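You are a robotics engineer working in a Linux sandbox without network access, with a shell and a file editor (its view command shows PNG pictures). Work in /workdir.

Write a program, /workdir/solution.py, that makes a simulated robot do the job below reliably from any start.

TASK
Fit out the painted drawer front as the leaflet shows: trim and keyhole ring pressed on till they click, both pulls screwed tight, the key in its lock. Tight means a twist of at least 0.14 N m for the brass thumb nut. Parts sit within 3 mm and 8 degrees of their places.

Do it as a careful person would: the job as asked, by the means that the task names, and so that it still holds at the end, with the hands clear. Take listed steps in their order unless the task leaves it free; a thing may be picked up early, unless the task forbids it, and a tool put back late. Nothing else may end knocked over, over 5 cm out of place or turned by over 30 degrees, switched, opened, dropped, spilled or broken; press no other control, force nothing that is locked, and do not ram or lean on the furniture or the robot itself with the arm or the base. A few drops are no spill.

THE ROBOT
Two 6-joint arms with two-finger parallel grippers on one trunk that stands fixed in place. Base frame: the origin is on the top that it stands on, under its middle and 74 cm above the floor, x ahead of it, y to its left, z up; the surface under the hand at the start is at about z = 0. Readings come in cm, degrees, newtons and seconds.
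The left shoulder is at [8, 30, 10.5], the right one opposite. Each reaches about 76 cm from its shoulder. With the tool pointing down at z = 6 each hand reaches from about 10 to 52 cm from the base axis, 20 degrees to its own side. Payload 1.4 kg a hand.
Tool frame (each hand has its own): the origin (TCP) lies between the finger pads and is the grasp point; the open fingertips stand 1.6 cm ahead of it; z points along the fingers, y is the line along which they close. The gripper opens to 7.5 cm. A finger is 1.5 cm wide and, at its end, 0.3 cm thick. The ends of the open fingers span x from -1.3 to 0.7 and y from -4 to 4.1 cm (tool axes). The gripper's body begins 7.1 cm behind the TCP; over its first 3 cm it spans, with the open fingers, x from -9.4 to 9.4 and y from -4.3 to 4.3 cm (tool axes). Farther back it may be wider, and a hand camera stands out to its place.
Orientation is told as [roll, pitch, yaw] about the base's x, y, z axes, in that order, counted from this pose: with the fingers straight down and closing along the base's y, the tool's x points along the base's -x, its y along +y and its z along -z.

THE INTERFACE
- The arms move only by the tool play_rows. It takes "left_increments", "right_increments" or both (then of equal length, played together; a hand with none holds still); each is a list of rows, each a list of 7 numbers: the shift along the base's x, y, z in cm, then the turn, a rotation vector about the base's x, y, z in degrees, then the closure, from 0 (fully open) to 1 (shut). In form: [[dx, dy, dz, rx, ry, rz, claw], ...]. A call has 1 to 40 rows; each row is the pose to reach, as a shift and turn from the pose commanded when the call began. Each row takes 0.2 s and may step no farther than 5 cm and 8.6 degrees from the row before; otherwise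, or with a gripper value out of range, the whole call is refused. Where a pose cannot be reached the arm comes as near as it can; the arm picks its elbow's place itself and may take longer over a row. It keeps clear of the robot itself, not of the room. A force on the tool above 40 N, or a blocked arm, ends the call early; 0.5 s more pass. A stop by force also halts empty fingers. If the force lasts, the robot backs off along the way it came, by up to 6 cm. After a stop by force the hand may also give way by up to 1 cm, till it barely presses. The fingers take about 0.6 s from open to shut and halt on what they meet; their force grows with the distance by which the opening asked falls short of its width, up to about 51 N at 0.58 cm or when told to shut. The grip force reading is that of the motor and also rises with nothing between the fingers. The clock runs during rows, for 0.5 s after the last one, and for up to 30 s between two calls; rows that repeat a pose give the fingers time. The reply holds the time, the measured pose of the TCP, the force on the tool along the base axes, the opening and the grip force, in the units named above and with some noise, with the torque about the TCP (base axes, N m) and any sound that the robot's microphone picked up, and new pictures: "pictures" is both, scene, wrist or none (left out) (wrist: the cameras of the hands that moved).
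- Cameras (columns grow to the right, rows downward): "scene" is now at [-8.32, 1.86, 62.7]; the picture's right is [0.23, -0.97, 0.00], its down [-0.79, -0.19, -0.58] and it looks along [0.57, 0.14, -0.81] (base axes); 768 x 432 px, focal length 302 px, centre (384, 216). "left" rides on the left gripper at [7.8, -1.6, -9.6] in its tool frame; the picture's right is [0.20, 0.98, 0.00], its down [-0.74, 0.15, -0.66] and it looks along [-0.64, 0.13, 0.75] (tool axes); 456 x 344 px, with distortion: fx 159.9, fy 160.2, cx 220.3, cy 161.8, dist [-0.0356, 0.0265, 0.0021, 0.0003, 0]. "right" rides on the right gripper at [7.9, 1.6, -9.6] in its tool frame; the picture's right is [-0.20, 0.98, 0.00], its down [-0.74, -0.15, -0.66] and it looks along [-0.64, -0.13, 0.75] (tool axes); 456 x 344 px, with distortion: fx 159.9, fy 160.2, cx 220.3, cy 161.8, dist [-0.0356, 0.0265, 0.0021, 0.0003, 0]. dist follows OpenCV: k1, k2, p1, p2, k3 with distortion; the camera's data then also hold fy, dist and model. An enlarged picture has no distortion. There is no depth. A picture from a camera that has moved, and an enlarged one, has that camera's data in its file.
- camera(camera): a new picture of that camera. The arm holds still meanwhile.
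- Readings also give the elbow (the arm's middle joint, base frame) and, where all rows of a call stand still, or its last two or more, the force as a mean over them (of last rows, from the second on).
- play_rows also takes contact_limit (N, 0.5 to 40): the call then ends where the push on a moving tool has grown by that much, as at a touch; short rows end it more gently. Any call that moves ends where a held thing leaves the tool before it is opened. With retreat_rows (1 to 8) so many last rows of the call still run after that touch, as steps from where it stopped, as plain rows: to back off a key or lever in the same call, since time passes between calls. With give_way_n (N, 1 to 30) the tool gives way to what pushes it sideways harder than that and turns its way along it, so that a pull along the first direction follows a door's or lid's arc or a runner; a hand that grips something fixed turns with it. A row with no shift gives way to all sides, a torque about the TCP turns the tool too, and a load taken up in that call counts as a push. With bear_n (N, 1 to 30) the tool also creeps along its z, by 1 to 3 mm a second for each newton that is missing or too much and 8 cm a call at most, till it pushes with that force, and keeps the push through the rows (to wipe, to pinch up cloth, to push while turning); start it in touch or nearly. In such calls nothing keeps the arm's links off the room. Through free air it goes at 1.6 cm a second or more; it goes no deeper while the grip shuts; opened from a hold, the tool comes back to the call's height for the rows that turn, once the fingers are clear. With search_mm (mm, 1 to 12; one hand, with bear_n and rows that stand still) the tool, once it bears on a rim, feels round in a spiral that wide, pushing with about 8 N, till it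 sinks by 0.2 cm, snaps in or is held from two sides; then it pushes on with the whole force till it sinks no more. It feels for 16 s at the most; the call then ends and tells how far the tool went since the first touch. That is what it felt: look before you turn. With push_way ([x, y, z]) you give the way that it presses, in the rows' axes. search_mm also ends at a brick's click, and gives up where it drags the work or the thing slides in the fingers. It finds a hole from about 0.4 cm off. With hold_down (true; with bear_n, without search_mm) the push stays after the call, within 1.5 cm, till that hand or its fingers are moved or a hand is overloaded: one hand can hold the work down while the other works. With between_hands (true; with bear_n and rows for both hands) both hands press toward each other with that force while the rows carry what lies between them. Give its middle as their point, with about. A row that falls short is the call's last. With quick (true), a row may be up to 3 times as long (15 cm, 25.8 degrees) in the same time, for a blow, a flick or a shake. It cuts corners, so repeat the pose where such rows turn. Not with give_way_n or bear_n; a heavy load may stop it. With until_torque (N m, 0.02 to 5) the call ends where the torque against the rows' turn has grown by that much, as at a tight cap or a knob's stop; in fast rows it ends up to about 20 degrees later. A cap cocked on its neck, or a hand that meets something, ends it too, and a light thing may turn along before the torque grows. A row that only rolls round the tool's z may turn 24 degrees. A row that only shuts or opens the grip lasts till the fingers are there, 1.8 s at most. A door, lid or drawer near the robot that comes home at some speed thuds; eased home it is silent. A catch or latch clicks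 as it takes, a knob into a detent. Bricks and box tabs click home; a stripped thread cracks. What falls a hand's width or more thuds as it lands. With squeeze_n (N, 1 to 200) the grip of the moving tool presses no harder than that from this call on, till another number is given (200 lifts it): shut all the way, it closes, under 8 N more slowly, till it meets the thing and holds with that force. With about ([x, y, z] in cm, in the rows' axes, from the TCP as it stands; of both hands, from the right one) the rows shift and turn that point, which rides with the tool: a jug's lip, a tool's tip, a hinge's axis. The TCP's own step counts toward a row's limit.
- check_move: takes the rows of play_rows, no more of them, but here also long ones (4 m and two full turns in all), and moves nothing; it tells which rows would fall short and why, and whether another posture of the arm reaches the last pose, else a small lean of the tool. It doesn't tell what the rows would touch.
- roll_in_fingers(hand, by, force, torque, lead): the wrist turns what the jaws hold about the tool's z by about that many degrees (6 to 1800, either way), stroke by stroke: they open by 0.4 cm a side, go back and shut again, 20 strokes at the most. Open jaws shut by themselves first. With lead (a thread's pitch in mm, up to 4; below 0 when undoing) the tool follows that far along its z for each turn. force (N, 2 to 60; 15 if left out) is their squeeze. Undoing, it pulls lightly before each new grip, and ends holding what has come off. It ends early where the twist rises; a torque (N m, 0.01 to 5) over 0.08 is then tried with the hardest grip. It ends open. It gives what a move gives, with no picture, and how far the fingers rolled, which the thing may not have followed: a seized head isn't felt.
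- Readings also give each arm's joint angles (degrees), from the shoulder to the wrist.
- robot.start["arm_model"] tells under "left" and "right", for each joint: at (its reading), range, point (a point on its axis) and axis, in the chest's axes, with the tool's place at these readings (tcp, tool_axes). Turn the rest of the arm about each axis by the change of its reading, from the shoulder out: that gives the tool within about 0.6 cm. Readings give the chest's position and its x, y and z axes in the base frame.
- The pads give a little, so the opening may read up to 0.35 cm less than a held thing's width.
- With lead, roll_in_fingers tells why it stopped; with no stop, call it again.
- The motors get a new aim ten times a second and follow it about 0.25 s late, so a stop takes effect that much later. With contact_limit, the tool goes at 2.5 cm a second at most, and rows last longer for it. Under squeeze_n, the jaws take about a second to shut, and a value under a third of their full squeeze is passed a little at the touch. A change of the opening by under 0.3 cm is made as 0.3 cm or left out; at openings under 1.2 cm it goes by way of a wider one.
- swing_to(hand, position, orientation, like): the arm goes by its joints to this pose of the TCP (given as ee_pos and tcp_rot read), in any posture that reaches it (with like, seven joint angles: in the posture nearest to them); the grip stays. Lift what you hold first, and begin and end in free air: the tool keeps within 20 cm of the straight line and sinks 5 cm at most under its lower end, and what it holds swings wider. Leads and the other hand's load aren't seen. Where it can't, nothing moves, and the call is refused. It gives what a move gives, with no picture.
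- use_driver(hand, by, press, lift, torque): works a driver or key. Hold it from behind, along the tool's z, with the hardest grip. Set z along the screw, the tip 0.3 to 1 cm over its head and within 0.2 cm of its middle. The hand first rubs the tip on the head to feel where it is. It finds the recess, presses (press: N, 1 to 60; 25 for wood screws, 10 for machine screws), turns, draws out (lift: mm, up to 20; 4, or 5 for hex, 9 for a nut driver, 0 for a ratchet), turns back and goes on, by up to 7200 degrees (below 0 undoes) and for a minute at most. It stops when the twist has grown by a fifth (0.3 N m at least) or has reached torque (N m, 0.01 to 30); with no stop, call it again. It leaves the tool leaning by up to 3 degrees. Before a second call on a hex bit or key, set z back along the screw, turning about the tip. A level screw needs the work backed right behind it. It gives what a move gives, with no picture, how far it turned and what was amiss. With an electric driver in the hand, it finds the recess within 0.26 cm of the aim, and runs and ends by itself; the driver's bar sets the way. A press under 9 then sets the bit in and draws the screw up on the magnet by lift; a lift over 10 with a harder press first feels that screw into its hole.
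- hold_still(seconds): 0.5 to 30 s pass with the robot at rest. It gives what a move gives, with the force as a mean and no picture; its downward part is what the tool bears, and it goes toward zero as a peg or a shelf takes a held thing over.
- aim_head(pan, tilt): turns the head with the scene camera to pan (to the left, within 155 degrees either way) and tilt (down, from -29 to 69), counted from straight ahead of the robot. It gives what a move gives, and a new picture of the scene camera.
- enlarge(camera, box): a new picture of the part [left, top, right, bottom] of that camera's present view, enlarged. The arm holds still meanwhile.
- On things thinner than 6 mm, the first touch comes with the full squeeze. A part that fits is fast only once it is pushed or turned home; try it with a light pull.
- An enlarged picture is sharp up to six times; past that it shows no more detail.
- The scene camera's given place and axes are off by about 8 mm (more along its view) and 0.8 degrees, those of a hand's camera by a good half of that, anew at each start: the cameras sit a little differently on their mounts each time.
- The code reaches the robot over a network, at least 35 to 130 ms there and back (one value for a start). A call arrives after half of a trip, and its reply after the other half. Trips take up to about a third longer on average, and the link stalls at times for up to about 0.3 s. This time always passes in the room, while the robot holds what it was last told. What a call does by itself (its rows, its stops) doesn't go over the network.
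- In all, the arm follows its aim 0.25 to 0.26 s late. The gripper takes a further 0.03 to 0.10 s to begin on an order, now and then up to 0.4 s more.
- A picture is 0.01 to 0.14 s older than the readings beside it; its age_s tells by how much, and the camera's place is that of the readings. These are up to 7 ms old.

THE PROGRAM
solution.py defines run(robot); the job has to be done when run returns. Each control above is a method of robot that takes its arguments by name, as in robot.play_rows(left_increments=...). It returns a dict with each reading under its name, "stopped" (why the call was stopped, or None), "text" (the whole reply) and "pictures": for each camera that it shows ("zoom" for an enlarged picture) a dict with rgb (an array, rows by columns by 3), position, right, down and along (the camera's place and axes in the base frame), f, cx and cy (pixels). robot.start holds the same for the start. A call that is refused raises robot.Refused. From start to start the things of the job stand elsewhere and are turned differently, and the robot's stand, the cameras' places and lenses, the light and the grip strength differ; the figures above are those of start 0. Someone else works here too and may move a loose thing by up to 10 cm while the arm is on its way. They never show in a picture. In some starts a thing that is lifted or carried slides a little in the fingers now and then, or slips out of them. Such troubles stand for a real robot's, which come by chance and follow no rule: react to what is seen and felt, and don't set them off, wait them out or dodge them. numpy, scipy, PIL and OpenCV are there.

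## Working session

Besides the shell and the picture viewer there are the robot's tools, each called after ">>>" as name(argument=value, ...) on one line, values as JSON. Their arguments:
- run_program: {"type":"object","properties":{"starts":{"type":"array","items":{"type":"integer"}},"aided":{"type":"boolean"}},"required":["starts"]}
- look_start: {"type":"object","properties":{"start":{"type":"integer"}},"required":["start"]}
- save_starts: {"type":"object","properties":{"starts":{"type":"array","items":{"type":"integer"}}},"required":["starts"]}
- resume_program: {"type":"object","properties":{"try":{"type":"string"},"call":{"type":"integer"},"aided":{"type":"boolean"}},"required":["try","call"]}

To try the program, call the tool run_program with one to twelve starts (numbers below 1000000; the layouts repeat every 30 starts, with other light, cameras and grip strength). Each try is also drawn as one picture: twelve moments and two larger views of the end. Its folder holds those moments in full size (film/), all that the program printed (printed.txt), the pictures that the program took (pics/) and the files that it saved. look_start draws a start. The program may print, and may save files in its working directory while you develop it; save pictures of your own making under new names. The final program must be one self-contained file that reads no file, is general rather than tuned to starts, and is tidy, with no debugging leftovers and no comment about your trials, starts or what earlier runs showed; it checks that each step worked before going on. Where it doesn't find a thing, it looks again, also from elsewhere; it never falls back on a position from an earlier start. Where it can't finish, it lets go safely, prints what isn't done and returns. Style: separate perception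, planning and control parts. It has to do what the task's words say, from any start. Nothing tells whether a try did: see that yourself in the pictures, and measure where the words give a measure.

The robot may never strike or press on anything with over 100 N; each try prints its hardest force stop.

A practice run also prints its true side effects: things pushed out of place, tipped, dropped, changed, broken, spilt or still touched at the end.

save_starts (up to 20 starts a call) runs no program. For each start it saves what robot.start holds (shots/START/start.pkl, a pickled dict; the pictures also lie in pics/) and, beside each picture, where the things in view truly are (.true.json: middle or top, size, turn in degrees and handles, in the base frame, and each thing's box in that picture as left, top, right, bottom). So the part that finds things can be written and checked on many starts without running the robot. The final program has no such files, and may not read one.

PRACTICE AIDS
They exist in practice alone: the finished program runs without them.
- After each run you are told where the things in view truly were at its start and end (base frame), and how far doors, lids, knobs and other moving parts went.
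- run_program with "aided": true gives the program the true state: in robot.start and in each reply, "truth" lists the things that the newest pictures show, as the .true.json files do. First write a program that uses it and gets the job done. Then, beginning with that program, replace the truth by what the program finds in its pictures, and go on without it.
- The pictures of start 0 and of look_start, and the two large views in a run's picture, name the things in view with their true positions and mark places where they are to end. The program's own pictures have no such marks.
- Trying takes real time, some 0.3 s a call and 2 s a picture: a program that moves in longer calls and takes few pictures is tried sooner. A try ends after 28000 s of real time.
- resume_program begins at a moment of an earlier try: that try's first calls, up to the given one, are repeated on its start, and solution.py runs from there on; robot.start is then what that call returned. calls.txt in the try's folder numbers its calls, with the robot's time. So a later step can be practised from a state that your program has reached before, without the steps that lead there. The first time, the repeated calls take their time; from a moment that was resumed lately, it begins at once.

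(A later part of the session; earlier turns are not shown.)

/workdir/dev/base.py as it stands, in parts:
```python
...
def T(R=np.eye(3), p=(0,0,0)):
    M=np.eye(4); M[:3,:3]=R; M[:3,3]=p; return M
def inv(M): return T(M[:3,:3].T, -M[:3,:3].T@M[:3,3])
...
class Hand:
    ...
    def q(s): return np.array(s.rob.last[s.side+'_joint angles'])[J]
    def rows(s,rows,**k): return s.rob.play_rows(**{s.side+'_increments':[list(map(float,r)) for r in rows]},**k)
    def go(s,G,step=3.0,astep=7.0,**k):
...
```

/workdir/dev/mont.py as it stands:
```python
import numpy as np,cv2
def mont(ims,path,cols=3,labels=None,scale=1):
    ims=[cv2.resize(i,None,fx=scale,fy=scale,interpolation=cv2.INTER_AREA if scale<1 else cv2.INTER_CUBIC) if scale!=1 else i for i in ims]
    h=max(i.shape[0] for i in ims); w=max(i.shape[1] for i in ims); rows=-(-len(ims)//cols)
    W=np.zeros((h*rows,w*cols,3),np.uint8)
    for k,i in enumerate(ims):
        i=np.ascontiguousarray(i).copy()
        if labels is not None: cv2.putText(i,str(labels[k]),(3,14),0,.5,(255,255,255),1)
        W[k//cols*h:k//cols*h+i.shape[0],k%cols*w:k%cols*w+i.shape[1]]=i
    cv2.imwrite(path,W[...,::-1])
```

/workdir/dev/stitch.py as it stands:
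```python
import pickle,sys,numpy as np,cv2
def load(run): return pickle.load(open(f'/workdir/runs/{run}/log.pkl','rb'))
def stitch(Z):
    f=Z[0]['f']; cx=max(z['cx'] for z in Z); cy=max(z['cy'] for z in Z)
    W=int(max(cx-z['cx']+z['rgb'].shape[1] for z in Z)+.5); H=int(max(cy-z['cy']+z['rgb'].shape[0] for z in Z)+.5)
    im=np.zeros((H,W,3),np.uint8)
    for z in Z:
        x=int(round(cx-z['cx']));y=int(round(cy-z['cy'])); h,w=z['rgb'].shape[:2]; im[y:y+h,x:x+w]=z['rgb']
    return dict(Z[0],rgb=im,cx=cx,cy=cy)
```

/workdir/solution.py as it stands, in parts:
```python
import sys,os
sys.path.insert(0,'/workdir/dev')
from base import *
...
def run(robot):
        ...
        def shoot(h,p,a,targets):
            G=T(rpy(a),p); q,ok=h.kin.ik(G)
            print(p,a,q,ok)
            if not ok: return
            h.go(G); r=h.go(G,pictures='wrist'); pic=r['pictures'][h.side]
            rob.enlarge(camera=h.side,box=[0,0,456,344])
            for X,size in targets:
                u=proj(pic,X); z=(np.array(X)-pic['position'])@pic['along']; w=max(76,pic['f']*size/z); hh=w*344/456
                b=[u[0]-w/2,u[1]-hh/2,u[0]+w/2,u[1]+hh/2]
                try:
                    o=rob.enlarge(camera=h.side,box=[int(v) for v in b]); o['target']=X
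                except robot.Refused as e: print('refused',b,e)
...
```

View /workdir/pics/w.png

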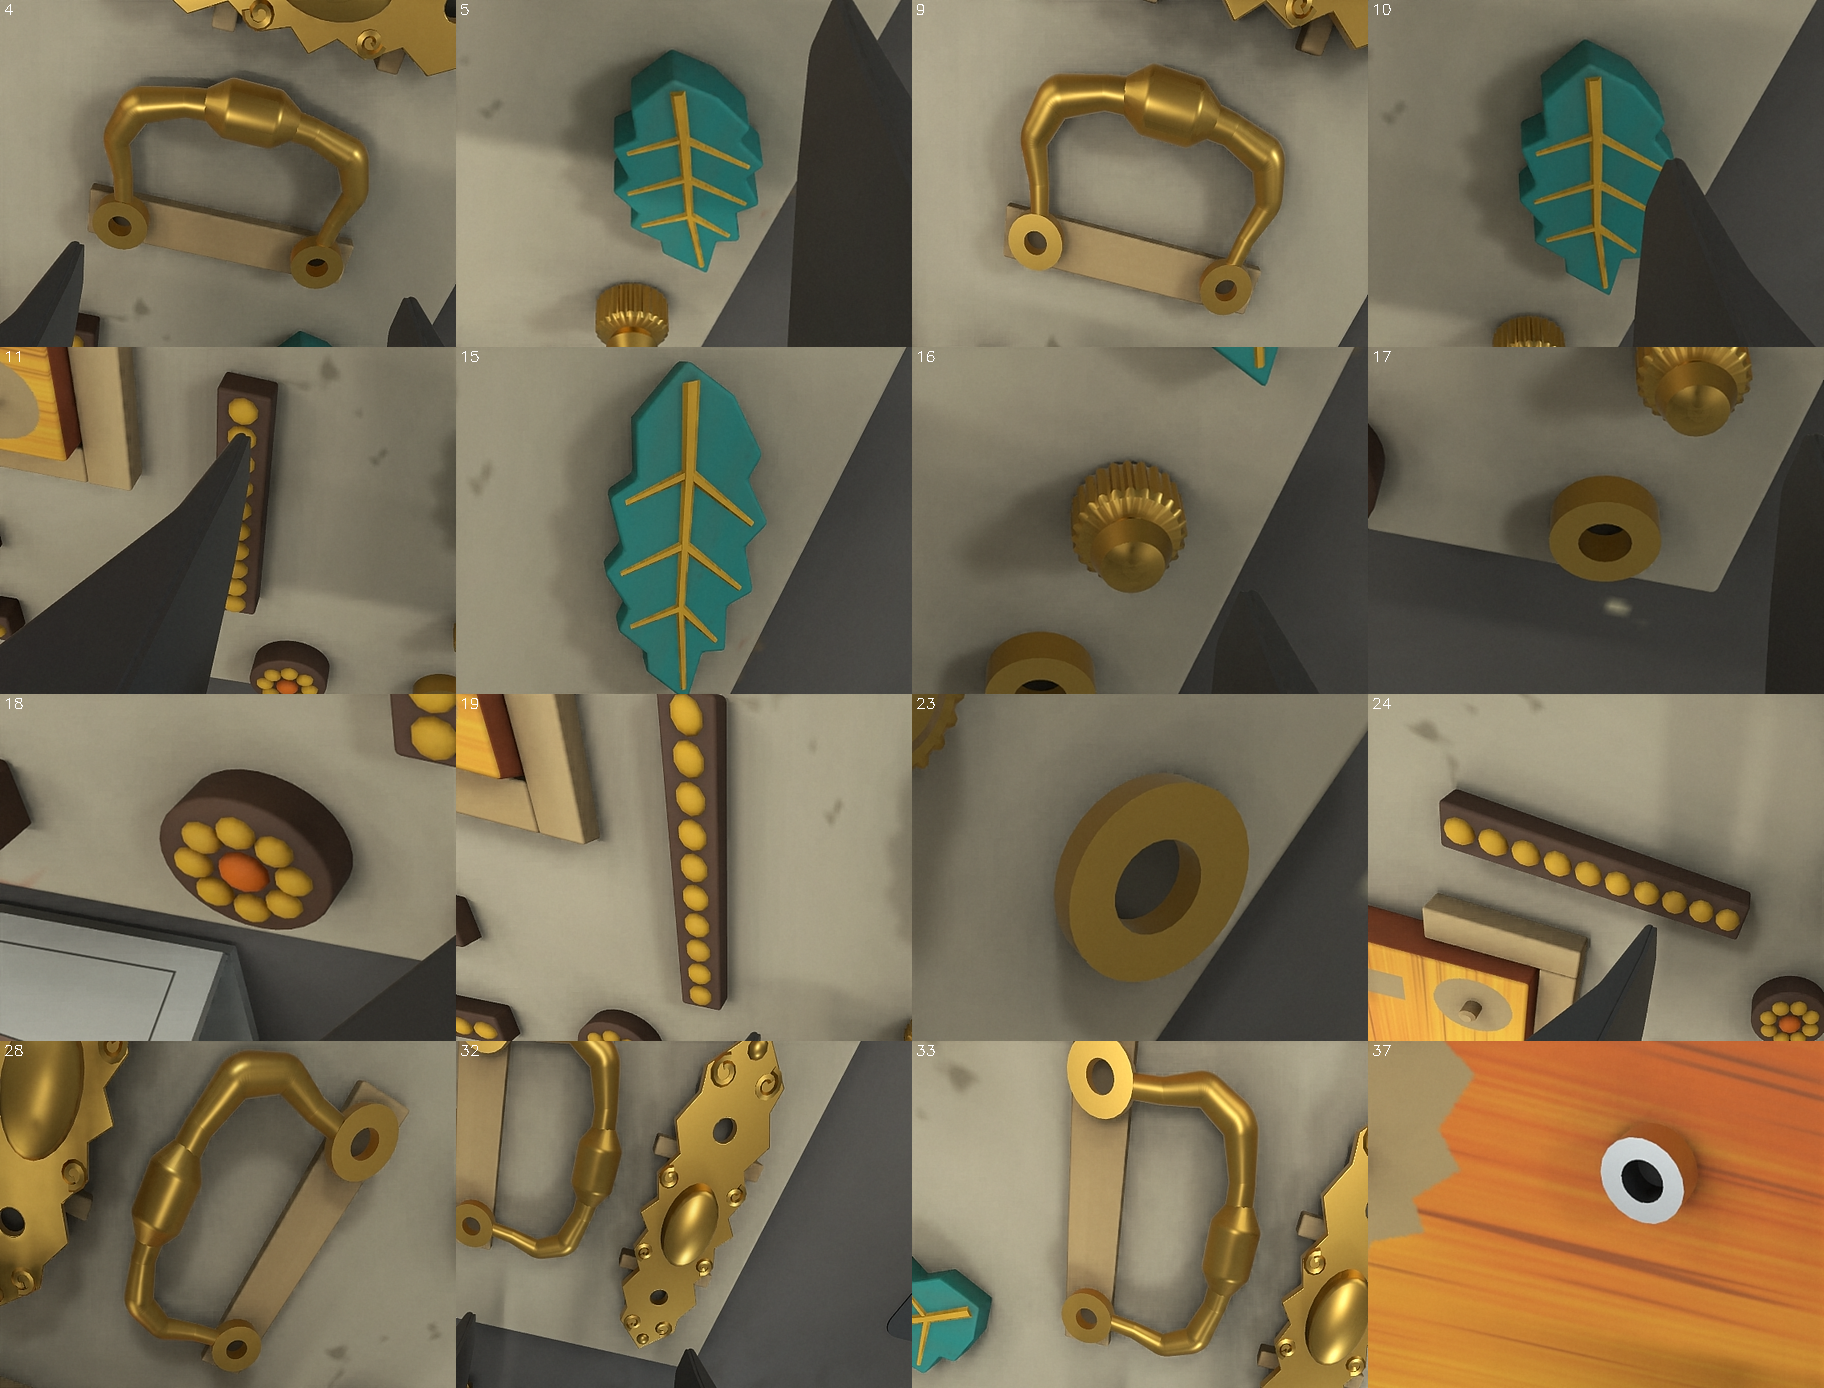

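View /workdir/pics/w2.png

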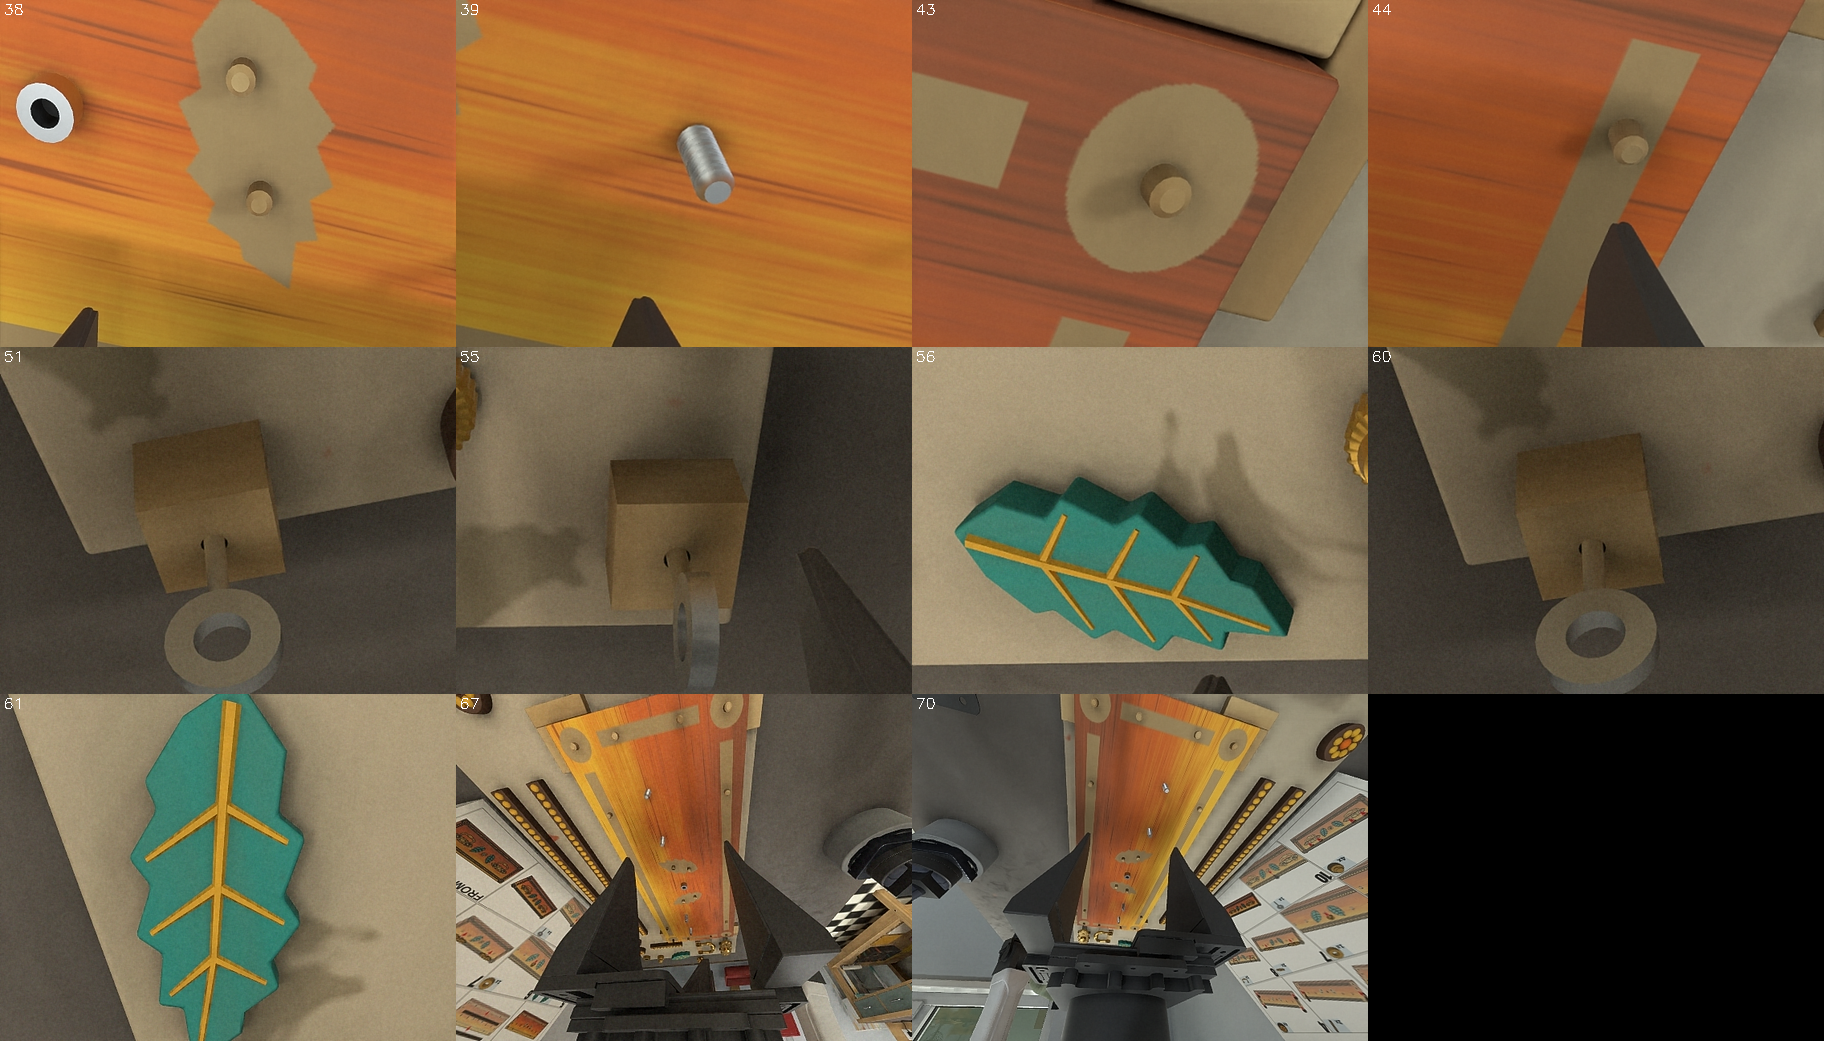

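```bash
mkdir -p /workdir/src; cd /workdir; cat > src/p00_head.py <<'EOF'
"""Fits out a painted drawer front with two arms, in the order of its leaflet.

Lengths are in cm, angles in degrees, forces in newtons. A pose is a 4 x 4 matrix.
"""
import itertools
from dataclasses import dataclass, field

import cv2
import numpy as np
from scipy.spatial.transform import Rotation

EOF
cat > src/p10_geometry.py <<'EOF'

# ======================================================================================
# Geometry
# ======================================================================================

X_AXIS, Y_AXIS, Z_AXIS = np.eye(3)
FINGERS_DOWN = np.diag([-1.0, 1.0, -1.0])


def unit(vector):
    vector = np.asarray(vector, float)
    return vector / max(np.linalg.norm(vector), 1e-12)


def rotation(vector):
    """The rotation matrix of a rotation vector."""
    return cv2.Rodrigues(np.radians(np.asarray(vector, float)))[0]


def rotation_vector(matrix):
    return np.degrees(Rotation.from_matrix(matrix).as_rotvec())


def make_pose(axes=np.eye(3), position=(0, 0, 0)):
    pose = np.eye(4)
    pose[:3, :3], pose[:3, 3] = axes, position
    return pose


def flat_pose(x, y, z, yaw=0.0):
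    return make_pose(rotation(yaw * Z_AXIS), (x, y, z))


def inverse(pose):
    return make_pose(pose[:3, :3].T, -pose[:3, :3].T @ pose[:3, 3])


def apply(pose, points):
    return np.asarray(points, float) @ pose[:3, :3].T + pose[:3, 3]


def nudged(pose, step):
    """The pose shifted by step[:3] and turned about its own origin by step[3:] (outer axes)."""
    return make_pose(rotation(step[3:]) @ pose[:3, :3], pose[:3, 3] + step[:3])


def shifted(pose, shift):
    return make_pose(pose[:3, :3], pose[:3, 3] + shift)


def raised(pose, height):
    return shifted(pose, height * Z_AXIS)


def step_between(start, end):
    """The step for which nudged(start, step) is end."""
    return np.r_[end[:3, 3] - start[:3, 3], rotation_vector(end[:3, :3] @ start[:3, :3].T)]


def yaw_of(pose):
    return np.degrees(np.arctan2(pose[1, 0], pose[0, 0]))


def tilt_of(pose):
    return np.degrees(np.arccos(np.clip(pose[2, 2], -1, 1)))


def turn_onto(source, target):
    """The smallest rotation that takes one direction into another."""
    axis = np.cross(source, target)
    return rotation(unit(axis) * np.degrees(np.arctan2(np.linalg.norm(axis), source @ target)))

EOF
cat > src/p20_shapes.py <<'EOF'

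# ======================================================================================
# Models: shapes made of flat faces and convex solids
# ======================================================================================

@dataclass
class Piece:
    """A flat polygon (with a normal) or a convex solid (without one) of a single material."""
    points: np.ndarray
    material: str
    normal: np.ndarray = None
    level: float = 0.0
    weight: float = 1.0


def circle(radius, centre=(0, 0), count=40):
    angle = np.linspace(0, 2 * np.pi, count, endpoint=False)
    return np.c_[np.cos(angle), np.sin(angle)] * radius + centre


def rectangle(half_x, half_y, centre=(0, 0)):
    return np.array([[1, 1], [-1, 1], [-1, -1], [1, -1]]) * [half_x, half_y] + centre


def at_height(outline, z):
    return np.c_[outline, np.full(len(outline), z)]


def face(outline, z, material, up=1, weight=1.0):
    return [Piece(at_height(outline, z), material, up * Z_AXIS, z, weight)]


def lathe(profile, material, centre=(0, 0), count=40, weight=1.0):
    """The convex solid of revolution through the (radius, z) pairs of the profile."""
    points = np.vstack([at_height(circle(r, centre, count), z) for r, z in profile])
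    return [Piece(points, material, None, points[:, 2].mean(), weight)]


def dome(radius, z, height, material, centre=(0, 0), count=20):
    angles = np.radians([0, 15, 30, 45, 60, 80])
    return lathe(zip(radius * np.cos(angles), z + height * np.sin(angles)), material, centre, count)


def prism(outline, low, high, top, side, bottom=None, weight=1.0):
    outline = np.asarray(outline, float)
    if cv2.contourArea(outline.astype(np.float32), True) < 0:
        outline = outline[::-1]
    pieces = face(outline, low, bottom or top, -1, weight)
    for a, b in zip(outline, np.roll(outline, -1, axis=0)):
        corners = np.array([[*a, low], [*b, low], [*b, high], [*a, high]])
        pieces.append(Piece(corners, side, unit([b[1] - a[1], a[0] - b[0], 0]), (low + high) / 2, weight))
    return pieces + face(outline, high, top, 1, weight)


def tube(path, material, count=16):
    """Cones along a path of (x, y, z, radius) nodes."""
    pieces = []
    for a, b in zip(np.array(path[:-1]), np.array(path[1:])):
        axes = turn_onto(Z_AXIS, unit(b[:3] - a[:3]))
        points = np.vstack([at_height(circle(node[3], count=count), 0) @ axes.T + node[:3] for node in (a, b)])
        pieces.append(Piece(points, material, None, points[:, 2].mean()))
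    return pieces


def moved(pieces, pose):
    return [Piece(apply(pose, p.points), p.material, None if p.normal is None else pose[:3, :3] @ p.normal,
                  p.level + pose[2, 3], p.weight) for p in pieces]


class Shape:
    """A list of pieces, stacked along the shape's z axis."""

    def __init__(self, pieces):
        self.pieces = pieces
        self.points = np.vstack([p.points for p in pieces])
        self.ends = np.cumsum([0] + [len(p.points) for p in pieces])
        self.middles = np.array([p.points.mean(axis=0) for p in pieces])
        self.normals = np.array([np.zeros(3) if p.normal is None else p.normal for p in pieces])
        self.levels = np.array([p.level for p in pieces])
        self.low, self.high = self.points.min(axis=0), self.points.max(axis=0)
        self.corners = np.array(list(itertools.product(*zip(self.low, self.high))))

    def painting_order(self, eye):
        """The pieces that face the eye, the hindmost first."""
        offset = eye - self.middles
        facing = (offset * self.normals).sum(axis=1) >= 0
        depth = np.abs(eye[2] - self.levels) + 1e-6 * np.linalg.norm(offset, axis=1) * ~self.normals[:, 2].astype(bool)
        return [i for i in np.argsort(-np.round(depth, 7), kind="stable") if facing[i]]

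EOF
cat > src/p30_vision.py <<'EOF'

# ======================================================================================
# Perception: fitting the models to pictures
# ======================================================================================

COLOURS = {
    "table": (80, 74, 68), "sheet": (175, 160, 130), "ply_edge": (110, 95, 65), "block": (180, 148, 98),
    "block_side": (135, 105, 65), "paint": (210, 120, 42), "paint_side": (115, 55, 28),
    "bare": (172, 142, 92), "peg": (125, 95, 58), "peg_top": (190, 152, 102), "steel": (150, 146, 140),
    "barrel": (150, 85, 35), "bright_steel": (185, 185, 185), "hole": (25, 18, 12),
    "walnut": (88, 62, 48), "walnut_side": (55, 36, 28), "gold": (215, 158, 48), "orange": (215, 100, 35),
    "teal": (45, 128, 112), "teal_side": (28, 85, 72), "brass": (140, 100, 32), "brass_face": (150, 110, 36),
    "bore": (85, 60, 22), "key": (125, 118, 105), "key_face": (125, 112, 90), "finger": (45, 44, 42),
}
MATERIALS = list(COLOURS)
SHINY = ("brass", "brass_face", "bore", "steel", "key", "key_face", "barrel")
NEAR_PLANE = 0.5


def tones(rgb):
    """Two hue measures and a brightness; their differences hardly depend on the light."""
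    logs = np.log(np.asarray(rgb, np.float32) + 8)
    red, green, blue = logs[..., 0], logs[..., 1], logs[..., 2]
    return np.stack([red - green, (red + green) / 2 - blue, 0.15 * red + 0.25 * green + 0.1 * blue], axis=-1)


MATERIAL_TONES = tones([COLOURS[m] for m in MATERIALS])
MATERIAL_SHINES = np.array([m in SHINY for m in MATERIALS])


class View:
    """A picture without distortion, and the pose of its camera."""

    def __init__(self, rgb, focal, centre, pose):
        self.rgb, self.focal, self.centre, self.pose = rgb, focal, np.asarray(centre, float), pose
        self.size = np.array(rgb.shape[1::-1])
        self.smooth = cv2.GaussianBlur(rgb.astype(np.float32), (0, 0), 0.7)

    def pixels(self, in_camera):
        return self.centre + self.focal * in_camera[..., :2] / np.maximum(in_camera[..., 2:], 1e-3)

    def project(self, points):
        return self.pixels(apply(inverse(self.pose), points))

    def rays(self, pixels):
        slopes = (np.asarray(pixels, float) - self.centre) / self.focal
        return np.concatenate([slopes, np.ones_like(slopes[..., :1])], axis=-1) @ self.pose[:3, :3].T

    def on_level(self, pixels, z):
        """Where the rays through the pixels meet the level z."""
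        rays = self.rays(pixels)
        return self.pose[:3, 3] + rays * (z - self.pose[2, 3]) / np.minimum(rays[..., 2:], -1e-3)

    def inside(self, pixels, margin=0):
        return np.all((pixels >= margin) & (pixels < self.size - margin), axis=-1)

    def sample(self, pixels, image=None):
        grid = (pixels - 0.5).astype(np.float32)
        return cv2.remap(self.smooth if image is None else image, grid[..., 0], grid[..., 1], cv2.INTER_LINEAR,
                         borderMode=cv2.BORDER_REPLICATE)

    def limits(self):
        """Planes (normal, offset) in the camera's frame that bound what it shows, with a small margin."""
        low, high = (-20 - self.centre) / self.focal, (self.size + 20 - self.centre) / self.focal
        return np.array([[0, 0, 1, -NEAR_PLANE], [1, 0, -low[0], 0], [0, 1, -low[1], 0],
                         [-1, 0, high[0], 0], [0, -1, high[1], 0]])


def clip_polygon(points, planes):
    for plane in planes:
        side = points @ plane[:3] + plane[3]
        if len(points) == 0 or side.min() >= 0:
            continue
        after, side_after = np.roll(points, -1, axis=0), np.roll(side, -1)
        crosses = (side >= 0) != (side_after >= 0)
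        share = side / np.where(crosses, side - side_after, 1)
        both = np.stack([points, points + share[:, None] * (after - points)], axis=1)
        points = both[np.c_[side >= 0, crosses]]
    return points


class Drawing:
    """What a view would show of some bodies, which are (shape, pose) pairs, the hindmost first."""

    def __init__(self, view, bodies, under=None):
        self.view = view
        self.ids = np.zeros(view.rgb.shape[:2], np.int32) if under is None else under.ids.copy()
        self.materials = [MATERIALS.index("table")] if under is None else list(under.materials)
        self.outlines = [self.draw(shape, pose) for shape, pose in bodies]

    def draw(self, shape, pose):
        view, planes, outlines = self.view, self.view.limits(), []
        to_camera = inverse(view.pose) @ pose
        if np.any((apply(to_camera, shape.corners) @ planes[:, :3].T + planes[:, 3]).max(axis=0) < 0):
            return outlines
        points = apply(to_camera, shape.points)
        sides = points @ planes[:, :3].T + planes[:, 3]
        hidden = (np.maximum.reduceat(sides, shape.ends[:-1]) < 0).any(axis=1)
        cut = (np.minimum.reduceat(sides, shape.ends[:-1]) < 0).any(axis=1)
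        for index in shape.painting_order(inverse(to_camera)[:3, 3]):
            if hidden[index]:
                continue
            piece, outline = shape.pieces[index], points[shape.ends[index]:shape.ends[index + 1]]
            if piece.normal is None:
                outline = outline[outline[:, 2] > NEAR_PLANE]
                outline = outline[cv2.convexHull(view.pixels(outline).astype(np.float32), returnPoints=False)[:, 0]]
            if cut[index]:
                outline = clip_polygon(outline, planes)
            if len(outline) < 3:
                continue
            pixels = view.pixels(outline)
            if cv2.contourArea(pixels.astype(np.float32), True) < 0:
                outline, pixels = outline[::-1], pixels[::-1]
            cv2.fillPoly(self.ids, [np.round((pixels - 0.5) * 16).astype(np.int32)], len(self.materials), shift=4)
            outlines.append((len(self.materials), piece.weight, outline))
            self.materials.append(MATERIALS.index(piece.material))
        return outlines

    def material_map(self):
        return np.array(self.materials)[self.ids]

    def edges(self, body, spacing):
        """Evenly spaced samples of a body's visible edges between different materials."""
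        view, outlines = self.view, [o for o in self.outlines[body] if o[1] > 0]
        if not outlines:
            return None
        starts = np.vstack([o[2] for o in outlines])
        ends = np.vstack([np.roll(o[2], -1, axis=0) for o in outlines])
        owner = np.repeat(np.arange(len(outlines)), [len(o[2]) for o in outlines])
        run = view.pixels(ends) - view.pixels(starts)
        length = np.linalg.norm(run, axis=1) + 1e-9
        total = np.cumsum(length)
        marks = np.arange(spacing / 2, total[-1], spacing)
        index = np.searchsorted(total, marks)
        share = (1 - (total[index] - marks) / length[index])[:, None]
        near, far = (1 - share) / starts[index, 2:], share / ends[index, 2:]
        points = (near * starts[index] + far * ends[index]) / (near + far)
        normals = run[index, ::-1] * [1, -1] / length[index, None]
        pixels = view.pixels(points)
        keep = view.inside(pixels, 4)
        points, normals, pixels, owner = points[keep], normals[keep], pixels[keep], owner[index][keep]
        inner, outer = (self.ids[tuple((pixels + side * normals).astype(int).T[::-1])] for side in (-1.5, 1.8))
        ids, materials = np.array([o[0] for o in outlines])[owner], np.array(self.materials)
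        keep = (inner == ids) & (outer < ids) & (materials[inner] != materials[outer])
        if not keep.any():
            return None
        return Edges(view, apply(view.pose, points[keep]), pixels[keep], normals[keep], materials[inner[keep]],
                     materials[outer[keep]], np.array([o[1] for o in outlines])[owner[keep]])


@dataclass
class Edges:
    """Edge samples of a model in one view, and how far from them the picture shows its edges."""
    view: View
    points: np.ndarray
    pixels: np.ndarray
    normals: np.ndarray
    inner: np.ndarray
    outer: np.ndarray
    weights: np.ndarray
    offsets: np.ndarray = None
    strengths: np.ndarray = None

    def search(self, reach):
        """Finds, along each normal, the nearby change of colour that suits the two materials best."""
        stride = max(0.5, reach / 14)
        steps = np.arange(-np.ceil(reach / stride) - 3, np.ceil(reach / stride) + 4) * stride
        lines = self.pixels[:, None] + steps[None, :, None] * self.normals[:, None]
        along = self.normals[:, None, ::-1] * [1, -1] * max(1.0, stride)
        colour = sum(self.view.sample(lines + side * along) for side in (-1, 0, 1)) / 3
        tone = tones(colour)
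        change = tone[:, 4:] - tone[:, :-4]
        expected = MATERIAL_TONES[self.outer] - MATERIAL_TONES[self.inner]
        size = np.linalg.norm(expected, axis=1, keepdims=True)
        unsure = (size < 0.45) & (MATERIAL_SHINES[self.inner] | MATERIAL_SHINES[self.outer])[:, None]
        magnitude = np.linalg.norm(change, axis=2)
        matching = np.einsum("nsk,nk->ns", change, expected / np.maximum(size, 1e-6))
        response = np.where(unsure, magnitude, np.maximum(matching, 0) ** 2 / (magnitude + 1e-6))
        middle, rows = steps[2:-2], np.arange(len(lines))
        peaks = (response[:, 1:-1] >= response[:, :-2]) & (response[:, 1:-1] > response[:, 2:])
        best = 1 + np.argmax(peaks * response[:, 1:-1] * np.exp(-0.5 * (middle[1:-1] / (0.7 * reach)) ** 2), axis=1)
        self.strengths = peaks[rows, best - 1] * response[rows, best] / np.where(unsure[:, 0], 0.3, 0.6 * size[:, 0])
        self.offsets = middle[best] + stride * self.centre_of_change(colour, best + 2)
        self.strengths *= self.view.inside(self.pixels + self.offsets[:, None] * self.normals, 2)
        return self

    @staticmethod
    def centre_of_change(colour, index):
        """Where, counted from the index, each line of colours is half way through its change."""
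        window = np.clip(index[:, None] + np.arange(-3, 4), 0, colour.shape[1] - 1)
        local = colour[np.arange(len(colour))[:, None], window]
        slope = np.maximum(np.einsum("nsk,nk->ns", np.diff(local, axis=1), local[:, -1] - local[:, 0]), 0) ** 2
        return slope @ (np.arange(6) - 2.5) / (slope.sum(axis=1) + 1e-9)

    def trust(self):
        return self.weights * np.clip((self.strengths - 0.12) / 0.4, 0, 1)

    def linearised(self, change, origin):
        """Residuals in pixels once the body has undergone a change, and their slopes for a further step."""
        view, points = self.view, apply(change, self.points)
        in_camera = apply(inverse(view.pose), points)
        residuals = ((view.pixels(in_camera) - self.pixels) * self.normals).sum(axis=1) - self.offsets
        slope = np.c_[self.normals, -(self.normals * in_camera[:, :2]).sum(axis=1) / in_camera[:, 2]]
        slope = slope * (view.focal / in_camera[:, 2:]) @ view.pose[:3, :3].T
        return residuals, np.c_[slope, np.radians(np.cross(points - origin, slope))]


@dataclass
class Fit:
    pose: np.ndarray
    covariance: np.ndarray
    match: float = 0.0
    samples: int = 0
    edges: list = field(default_factory=list)


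def spread(shift, turn, axes=np.eye(3), lever=np.zeros(3)):
    """The covariance of a pose that may shift along and turn about the axes, about a point a lever away."""
    mixing = np.zeros((6, 6))
    mixing[:3, :3] = axes * shift
    mixing[3:, 3:] = axes * turn
    mixing[:3, 3:] = np.radians(np.cross(lever, mixing[3:, 3:].T)).T
    return mixing @ mixing.T


def fit_shape(views, shape, pose, covariance, reaches, behind=(), in_front=(), spacing=3.0, prior=None):
    """Moves a shape until its edges lie on those of the views; reaches are search widths in pixels.

    The pose is drawn toward the prior pose, or else the first pose, as firmly as the covariance says.
    """
    prior = pose if prior is None else prior
    firmness = np.linalg.inv(covariance)
    grounds = [Drawing(view, behind) for view in views]
    finest = max(view.focal for view in views)
    found = []
    for reach in reaches:
        found = []
        for view, ground in zip(views, grounds):
            edges = Drawing(view, [(shape, pose), *in_front], ground).edges(0, spacing)
            if edges is not None:
                found.append(edges.search(max(2.0, reach * view.focal / finest)))
        if not found:
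            return Fit(pose, covariance)
        drawn = inverse(pose)
        widths = np.concatenate([np.full(len(e.points), max(2.0, reach * e.view.focal / finest)) for e in found])
        trust = np.concatenate([e.trust() for e in found])
        for narrowing in (0.8, 0.6, 0.45, 0.3, 0.3):
            residuals, slopes = map(np.concatenate, zip(*(e.linearised(pose @ drawn, pose[:3, 3]) for e in found)))
            weights = trust / (1 + (residuals / (narrowing * widths)) ** 2) ** 2 / (0.45 * widths) ** 2
            normal = slopes.T @ (slopes * weights[:, None]) + firmness
            step = np.linalg.solve(normal, firmness @ step_between(pose, prior) - slopes.T @ (weights * residuals))
            pose = nudged(pose, step)
    counted = np.concatenate([e.weights for e in found])
    match = (np.minimum(2 * trust, counted) / (1 + (residuals / 1.2) ** 4)).sum() / counted.sum()
    return Fit(pose, np.linalg.inv(normal), match, len(residuals), found)

EOF
cat > dev/build.py <<'EOF'
import glob,sys,types
def source(upto='p99'):
    return ''.join(open(f).read() for f in sorted(glob.glob('/workdir/src/p*.py')) if f.split('/')[-1][:3]<=upto)
def load(upto='p99'):
    import os
    path=f'/tmp/sol_{os.getpid()}.py'; open(path,'w').write(source(upto))
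    m=types.ModuleType('sol'); m.__file__=path; sys.modules['sol']=m
    exec(compile(source(upto),path,'exec'),m.__dict__); return m
if __name__=='__main__': open('/workdir/solution.py','w').write(source())
EOF
cat > dev/tools.py <<'EOF'
import sys,pickle,glob,time
sys.path.insert(0,'/workdir/dev')
import build; S=build.load()
from sol import *
from mont import mont
from stitch import stitch
np.set_printoptions(precision=3,suppress=True,linewidth=170)
def load(run): return pickle.load(open(glob.glob(f'/workdir/runs/{int(run):03d}_*/log.pkl')[0],'rb'))
def cam_pose(p): return make_pose(Rotation.from_matrix(np.array([p['right'],p['down'],p['along']]).T).as_matrix(),p['position'])
def mkview(p,pose=None):
    rgb=p['rgb']; c=(p['cx'],p['cy'])
    if 'dist' in p:
        K=np.array([[p['f'],0,p['cx']-.5],[0,p['fy'],p['cy']-.5],[0,0,1]]); K2=K.copy(); K2[1,1]=p['f']
        m=cv2.initUndistortRectifyMap(K,np.array(p['dist']),None,K2,rgb.shape[1::-1],cv2.CV_32FC1); rgb=cv2.remap(rgb,*m,cv2.INTER_CUBIC)
    return View(rgb,p['f'],c,cam_pose(p) if pose is None else pose)
def overlay(view,bodies,which=None,scale=2,edges=None):
    im=cv2.resize(view.rgb,None,fx=scale,fy=scale,interpolation=cv2.INTER_CUBIC)
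    d=Drawing(view,bodies)
    for b in (range(len(bodies)) if which is None else which):
        e=d.edges(b,2.0)
        if e is None: continue
        e.search(2.5)
        for u,t,o in zip(e.pixels,e.trust()/e.weights,e.offsets):
            c=(0,255,0) if t>.3 and abs(o)<1.2 else (255,0,255)
            x,y=(u*scale).astype(int); im[y,x]=c
    return im
def ortho(v,x0,x1,y0,y1,z,res,grid=1.0):
    xs=x1-(np.arange(int((x1-x0)/res))+.5)*res; ys=y1-(np.arange(int((y1-y0)/res))+.5)*res
    Y,X=np.meshgrid(ys,xs); u=v.project(np.stack([X,Y,np.full_like(X,z)],-1))-.5
    im=cv2.remap(v.rgb,u[...,0].astype('f4'),u[...,1].astype('f4'),cv2.INTER_CUBIC)
    if grid:
        for x in range(int(np.ceil(x0)),int(np.floor(x1))+1):
            r=int((x1-x)/res); cv2.putText(im,str(x),(0,r),0,.4,(255,255,255))
            for y in range(int(np.ceil(y0)),int(np.floor(y1))+1):
                c=int((y1-y)/res); cv2.drawMarker(im,(c,r),(0,255,255),cv2.MARKER_CROSS,4)
        for y in range(int(np.ceil(y0)),int(np.floor(y1))+1): cv2.putText(im,str(y),(int((y1-y)/res),12),0,.4,(255,255,255))
    return im
def save(im,name='o'): cv2.imwrite(f'/workdir/pics/{name}.png',im[...,::-1])
EOF
cat > dev/m1.py <<'EOF'
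from tools import *
P=dict(hx=9.0,hy=24.1,cx=7.1,cy=22.1,rr=1.4,sw=.64,ll=19.7,sl=4.7,lp=15,sp=3.05,pr=.3,ph=.6,s1=10.4,s2=16.8,sx=1.5,sr=.29,sh=1.7,br=.58,bh=.8,hr=.3,bx=0.3,
       top=3.2,m1=13.3,m2=18.1,mw=.78,mh=1.15,ber=.44,beh=.25,sx0=-11.0,sx1=21.3,sy=41.5)
def board(P):
    g=type('o',(),P); p=prism(rectangle(g.hx,g.hy),1.4-g.top,0,'paint','paint_side')
    for s in (1,-1):
        p+=face(rectangle(g.sw,g.ll,(s*g.cx,0)),0,'bare')+face(rectangle(g.sl,g.sw,(0,s*g.cy)),0,'bare')
        for t in (1,-1): p+=face(circle(g.rr,(s*g.cx,t*g.cy)),0,'bare')
    for s in (1,-1):
        for t in (1,-1):
            for c in ((s*g.cx,t*g.cy),(s*g.cx,t*g.lp),(s*g.sp,t*g.cy)):
                p+=lathe([(g.pr,0),(g.pr,g.ph-.1),(g.pr-.08,g.ph)],'peg',c,20)+face(circle(g.pr-.08,c,20),g.ph,'peg_top')
        for y in (g.s1,g.s2): p+=lathe([(g.sr,0),(g.sr,g.sh-.15),(g.sr-.1,g.sh)],'steel',(g.sx,s*y),20)
    p+=lathe([(g.br,0),(g.br,g.bh)],'barrel',(g.bx,0))+face(circle(g.br,(g.bx,0)),g.bh,'bright_steel')+face(circle(g.hr,(g.bx,0)),g.bh,'hole')
    return p
def mould(P,n):
    g=type('o',(),P); p=prism(rectangle(g.mw,n/2-.02),0,g.mh,'walnut','walnut_side')
    for i in range(n): p+=dome(g.ber,g.mh,g.beh,'gold',(0,i-n/2+.5))
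    return p
if __name__=='__main__':
    v=mkview(pickle.load(open('/workdir/pics/big12.pkl','rb')))
    B=Shape(board(P)); sheet=Shape(prism(rectangle(16,41.5,(5,0)),-3.2,-1.8,'sheet','ply_edge'))
    pose=flat_pose(31,2,3.2); t=time.time()
    f=fit_shape([v],B,pose,spread(1,1),[20,12,6,3,2,2],behind=[(sheet,pose)])
    print(time.time()-t,f.pose,f.match,f.samples)
    save(overlay(v,[(sheet,f.pose),(B,f.pose)],[1],1)[200:760,700:1700])
EOF
python3 dev/m1.py
```

```text
0.12398338317871094 [[ 1.     0.    -0.009 30.558]
 [-0.     1.    -0.003  1.964]
 [ 0.009  0.003  1.     3.96 ]
 [ 0.     0.     0.     1.   ]] 0.5898711694023747 4738
```

View /workdir/pics/o.png

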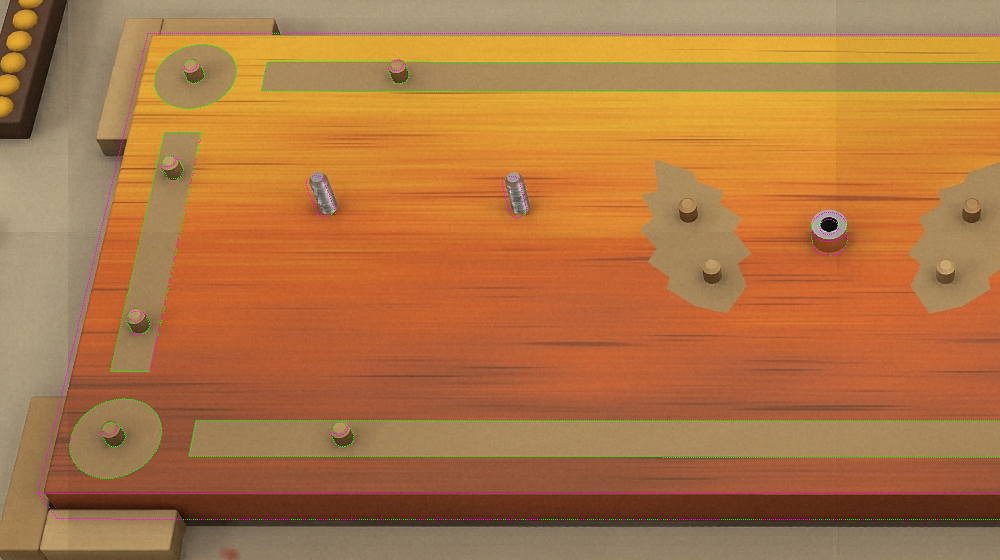

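```bash
cd /workdir; cat > dev/ba.py <<'EOF'
from tools import *
from scipy.spatial import cKDTree
def adjust(groups, make, P, free, iters=4, reach=3, sig=.3, occl=None, verbose=True, posesig=(2,3)):
    """groups: list of dict(views=[...], pose=body pose). make(P)->(list of Shapes behind, Shape)."""
    P=dict(P); P0=dict(P); d=.02
    for it in range(iters):
        sh=make(P); pert=[make({**P,k:P[k]+d}) for k in free]
        n=len(free); A=np.eye(n)/sig**2; b=np.array([(P0[k]-P[k])/sig**2 for k in free]); keep=[]; tot=[]
        for g in groups:
            R=[];J=[];W=[]
            for v in g['views']:
                fr=g.get('front',[]); gr=Drawing(v,g.get('behind',[]))
                def ed(s,sp):
                    dr=Drawing(v,[(x,g['pose']) for x in s]+fr,gr); E=[dr.edges(i,sp) for i in range(len(s))]; return [e for e in E if e is not None]
                E=ed(sh,3.0)
                if not E: continue
                for e in E: e.search(reach)
                r,j=map(np.concatenate,zip(*(e.linearised(np.eye(4),g['pose'][:3,3]) for e in E)))
                u=np.vstack([e.pixels for e in E]); nn=np.vstack([e.normals for e in E]); t=np.concatenate([e.trust() for e in E]); mi=np.concatenate([e.inner for e in E])
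                jp=np.zeros((len(r),n))
                for i,s in enumerate(pert):
                    F=ed(s,1.0); u2=np.vstack([e.pixels for e in F]); n2=np.vstack([e.normals for e in F]); m2=np.concatenate([e.inner for e in F])
                    dd,k=cKDTree(np.c_[u2,n2*8,m2*50]).query(np.c_[u,nn*8,mi*50])
                    x=((u2[k]-u)*(nn+n2[k])/2).sum(1); jp[:,i]=np.where((dd<3.5)&(np.abs(x)>1e-3),x/d,0)
                w=t/(1+(r/(.4*reach))**2)**2*g.get('w',1)
                R.append(r);J.append(np.c_[j,jp]);W.append(w)
            if not R: keep.append(None); continue
            r,Jm,w=map(np.concatenate,(R,J,W))
            N=Jm.T@(Jm*w[:,None]); rhs=-Jm.T@(w*r); N[:6,:6]+=np.linalg.inv(g.get('cov',spread(*posesig)))
            Ni=np.linalg.inv(N[:6,:6]); A+=N[6:,6:]-N[6:,:6]@Ni@N[:6,6:]; b+=rhs[6:]-N[6:,:6]@Ni@rhs[:6]
            keep.append((Ni,N[:6,6:],rhs[:6])); tot.append(np.sqrt((w*r*r).sum()/w.sum()))
        x=np.linalg.solve(A,b)
        for k,v in zip(free,x): P[k]+=v
        for g,kp in zip(groups,keep):
            if kp: g['pose']=nudged(g['pose'],kp[0]@(kp[2]-kp[1]@x))
        if verbose: print(it,'rms',np.round(tot,2))
    sd=np.sqrt(np.diag(np.linalg.inv(A)))
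    print(' '.join(f'{k}={P[k]:.3f}({s:.3f})' for k,s in zip(free,sd)))
    return P
def wrist_groups(L):
    G=[]
    for i,(n,k,o) in enumerate(L):
        if n=='play_rows' and o.get('pictures'):
            side=list(o['pictures'])[0]; G.append(dict(views=[],native=mkview(o['pictures'][side]),side=side,i=i,o=o,idx=[]))
        if n=='enlarge' and G and k['camera']==G[-1]['side']: G[-1]['views'].append(mkview(o['pictures']['zoom'])); G[-1]['idx'].append(i)
    return G
EOF
cat > dev/m2.py <<'EOF'
from ba import *
from m1 import P,board,mould
P.update(hy=24.0,sx0=-11.3,sx1=20.5,sy=41.5,m1=13.3,m2=18.1)
def make(P):
    g=type('o',(),P); z=1.4-g.top
    sheet=Shape(prism([[g.sx0,-g.sy],[g.sx1,-g.sy],[g.sx1,g.sy],[g.sx0,g.sy]],-g.top,z,'sheet','ply_edge'))
    m=mould(P,40); s=mould(P,10)
    return [sheet,Shape(moved(m,flat_pose(g.m1+4.8,0,z))),Shape(moved(m,flat_pose(g.m1,0,z))),Shape(moved(s,flat_pose(g.m1-3.8,29,z,90))),Shape(board(P))]
if __name__=='__main__':
    L=load(7); G=wrist_groups(L); sh=make(P)
    whole=Shape([p for s in sh for p in s.pieces])
    for g in G:
        pose=flat_pose(30.5,2,3.2); c=g['native'].pose[:3,3]
        f=fit_shape(g['views'][:1],whole,pose,spread(1,3,lever=c-pose[:3,3]),[25,18,12,8,5,3,2])
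        f2=fit_shape([g['native']],whole,f.pose,spread(1,3,lever=c-pose[:3,3]),[2,2,2])
        g['pose']=f.pose
        true=pose@inverse(f.pose)@g['native'].pose; true2=pose@inverse(f2.pose)@g['native'].pose
        print(g['i'],g['side'],round(f.match,2),step_between(g['native'].pose,true),step_between(true,true2))
    mont([overlay(g['views'][0],[(whole,g['pose'])],scale=1) for g in G],'/workdir/pics/w.png',4)
    pickle.dump([g['pose'] for g in G],open('/workdir/pics/poses7.pkl','wb'))
EOF
python3 dev/m2.py
```

```text
2 left 0.43 [ 0.661 -0.313  0.238 -1.678  0.536  2.371] [ 0.041  0.145  0.047 -0.32   0.311 -0.008]
7 left 0.5 [ 1.137  0.057 -0.032 -1.971  0.344  0.14 ] [-1.744 -0.049 -0.093  0.203 -2.196  1.069]
13 left 0.71 [-0.8    0.246 -0.12  -2.38  -1.315  1.464] [ 0.008  0.017 -0.011  0.022  0.014  0.033]
21 left 0.52 [-0.96   0.196 -0.306 -0.956 -1.816  1.691] [ 0.091 -0.039  0.02   0.158  0.236 -0.047]
26 left 0.34 [-0.482  0.55  -0.482 -2.487 -2.011  1.428] [ 0.101 -0.117  0.108  0.494  0.223  0.001]
30 left 0.97 [ 0.042  0.062  0.033 -1.03  -2.714  1.087] [ 0.005  0.007  0.003  0.036  0.023 -0.045]
35 left 0.44 [ 1.173 -1.042  0.184 -0.087  1.391  2.62 ] [ 0.027 -0.08  -0.028  0.189 -0.058  0.126]
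41 left 0.5 [ 0.612 -0.337  0.31  -1.533  0.346  1.13 ] [-0.02   0.002 -0.06   0.067 -0.127  0.055]
46 left 0.59 [ 2.146 -0.704  1.435 -0.928  3.616  1.769] [ 0.076  0.045  0.134 -0.077  0.202 -0.113]
49 right 0.82 [ 0.532 -0.096 -1.61   1.905  1.315  1.116] [ 0.008 -0.097 -0.097  0.229 -0.093  0.063]
53 right 0.45 [ 0.345  0.223  0.517  4.15   2.944 -1.254] [ 0.004 -0.293  0.123  0.617  0.025 -0.002]
58 right 0.66 [ 0.126 -0.367 -1.724  2.547  0.987  0.541] [-0.021 -0.003 -0.014  0.015 -0.021 -0.053]
63 left 0.5 [ 1.862 -0.992  1.89  -1.253  4.182  1.724] [ 0.102  0.023  0.147 -0.099  0.283 -0.071]
66 right 0.56 [ 2.822 -0.294 -1.34  -0.67   4.75   0.591] [-0.     0.018  0.025  0.059  0.035  0.002]
69 left 0.56 [ 2.125  0.338  0.349 -1.33   3.778  1.226] [-0.025  0.08  -0.04  -0.32  -0.071 -0.061]
```

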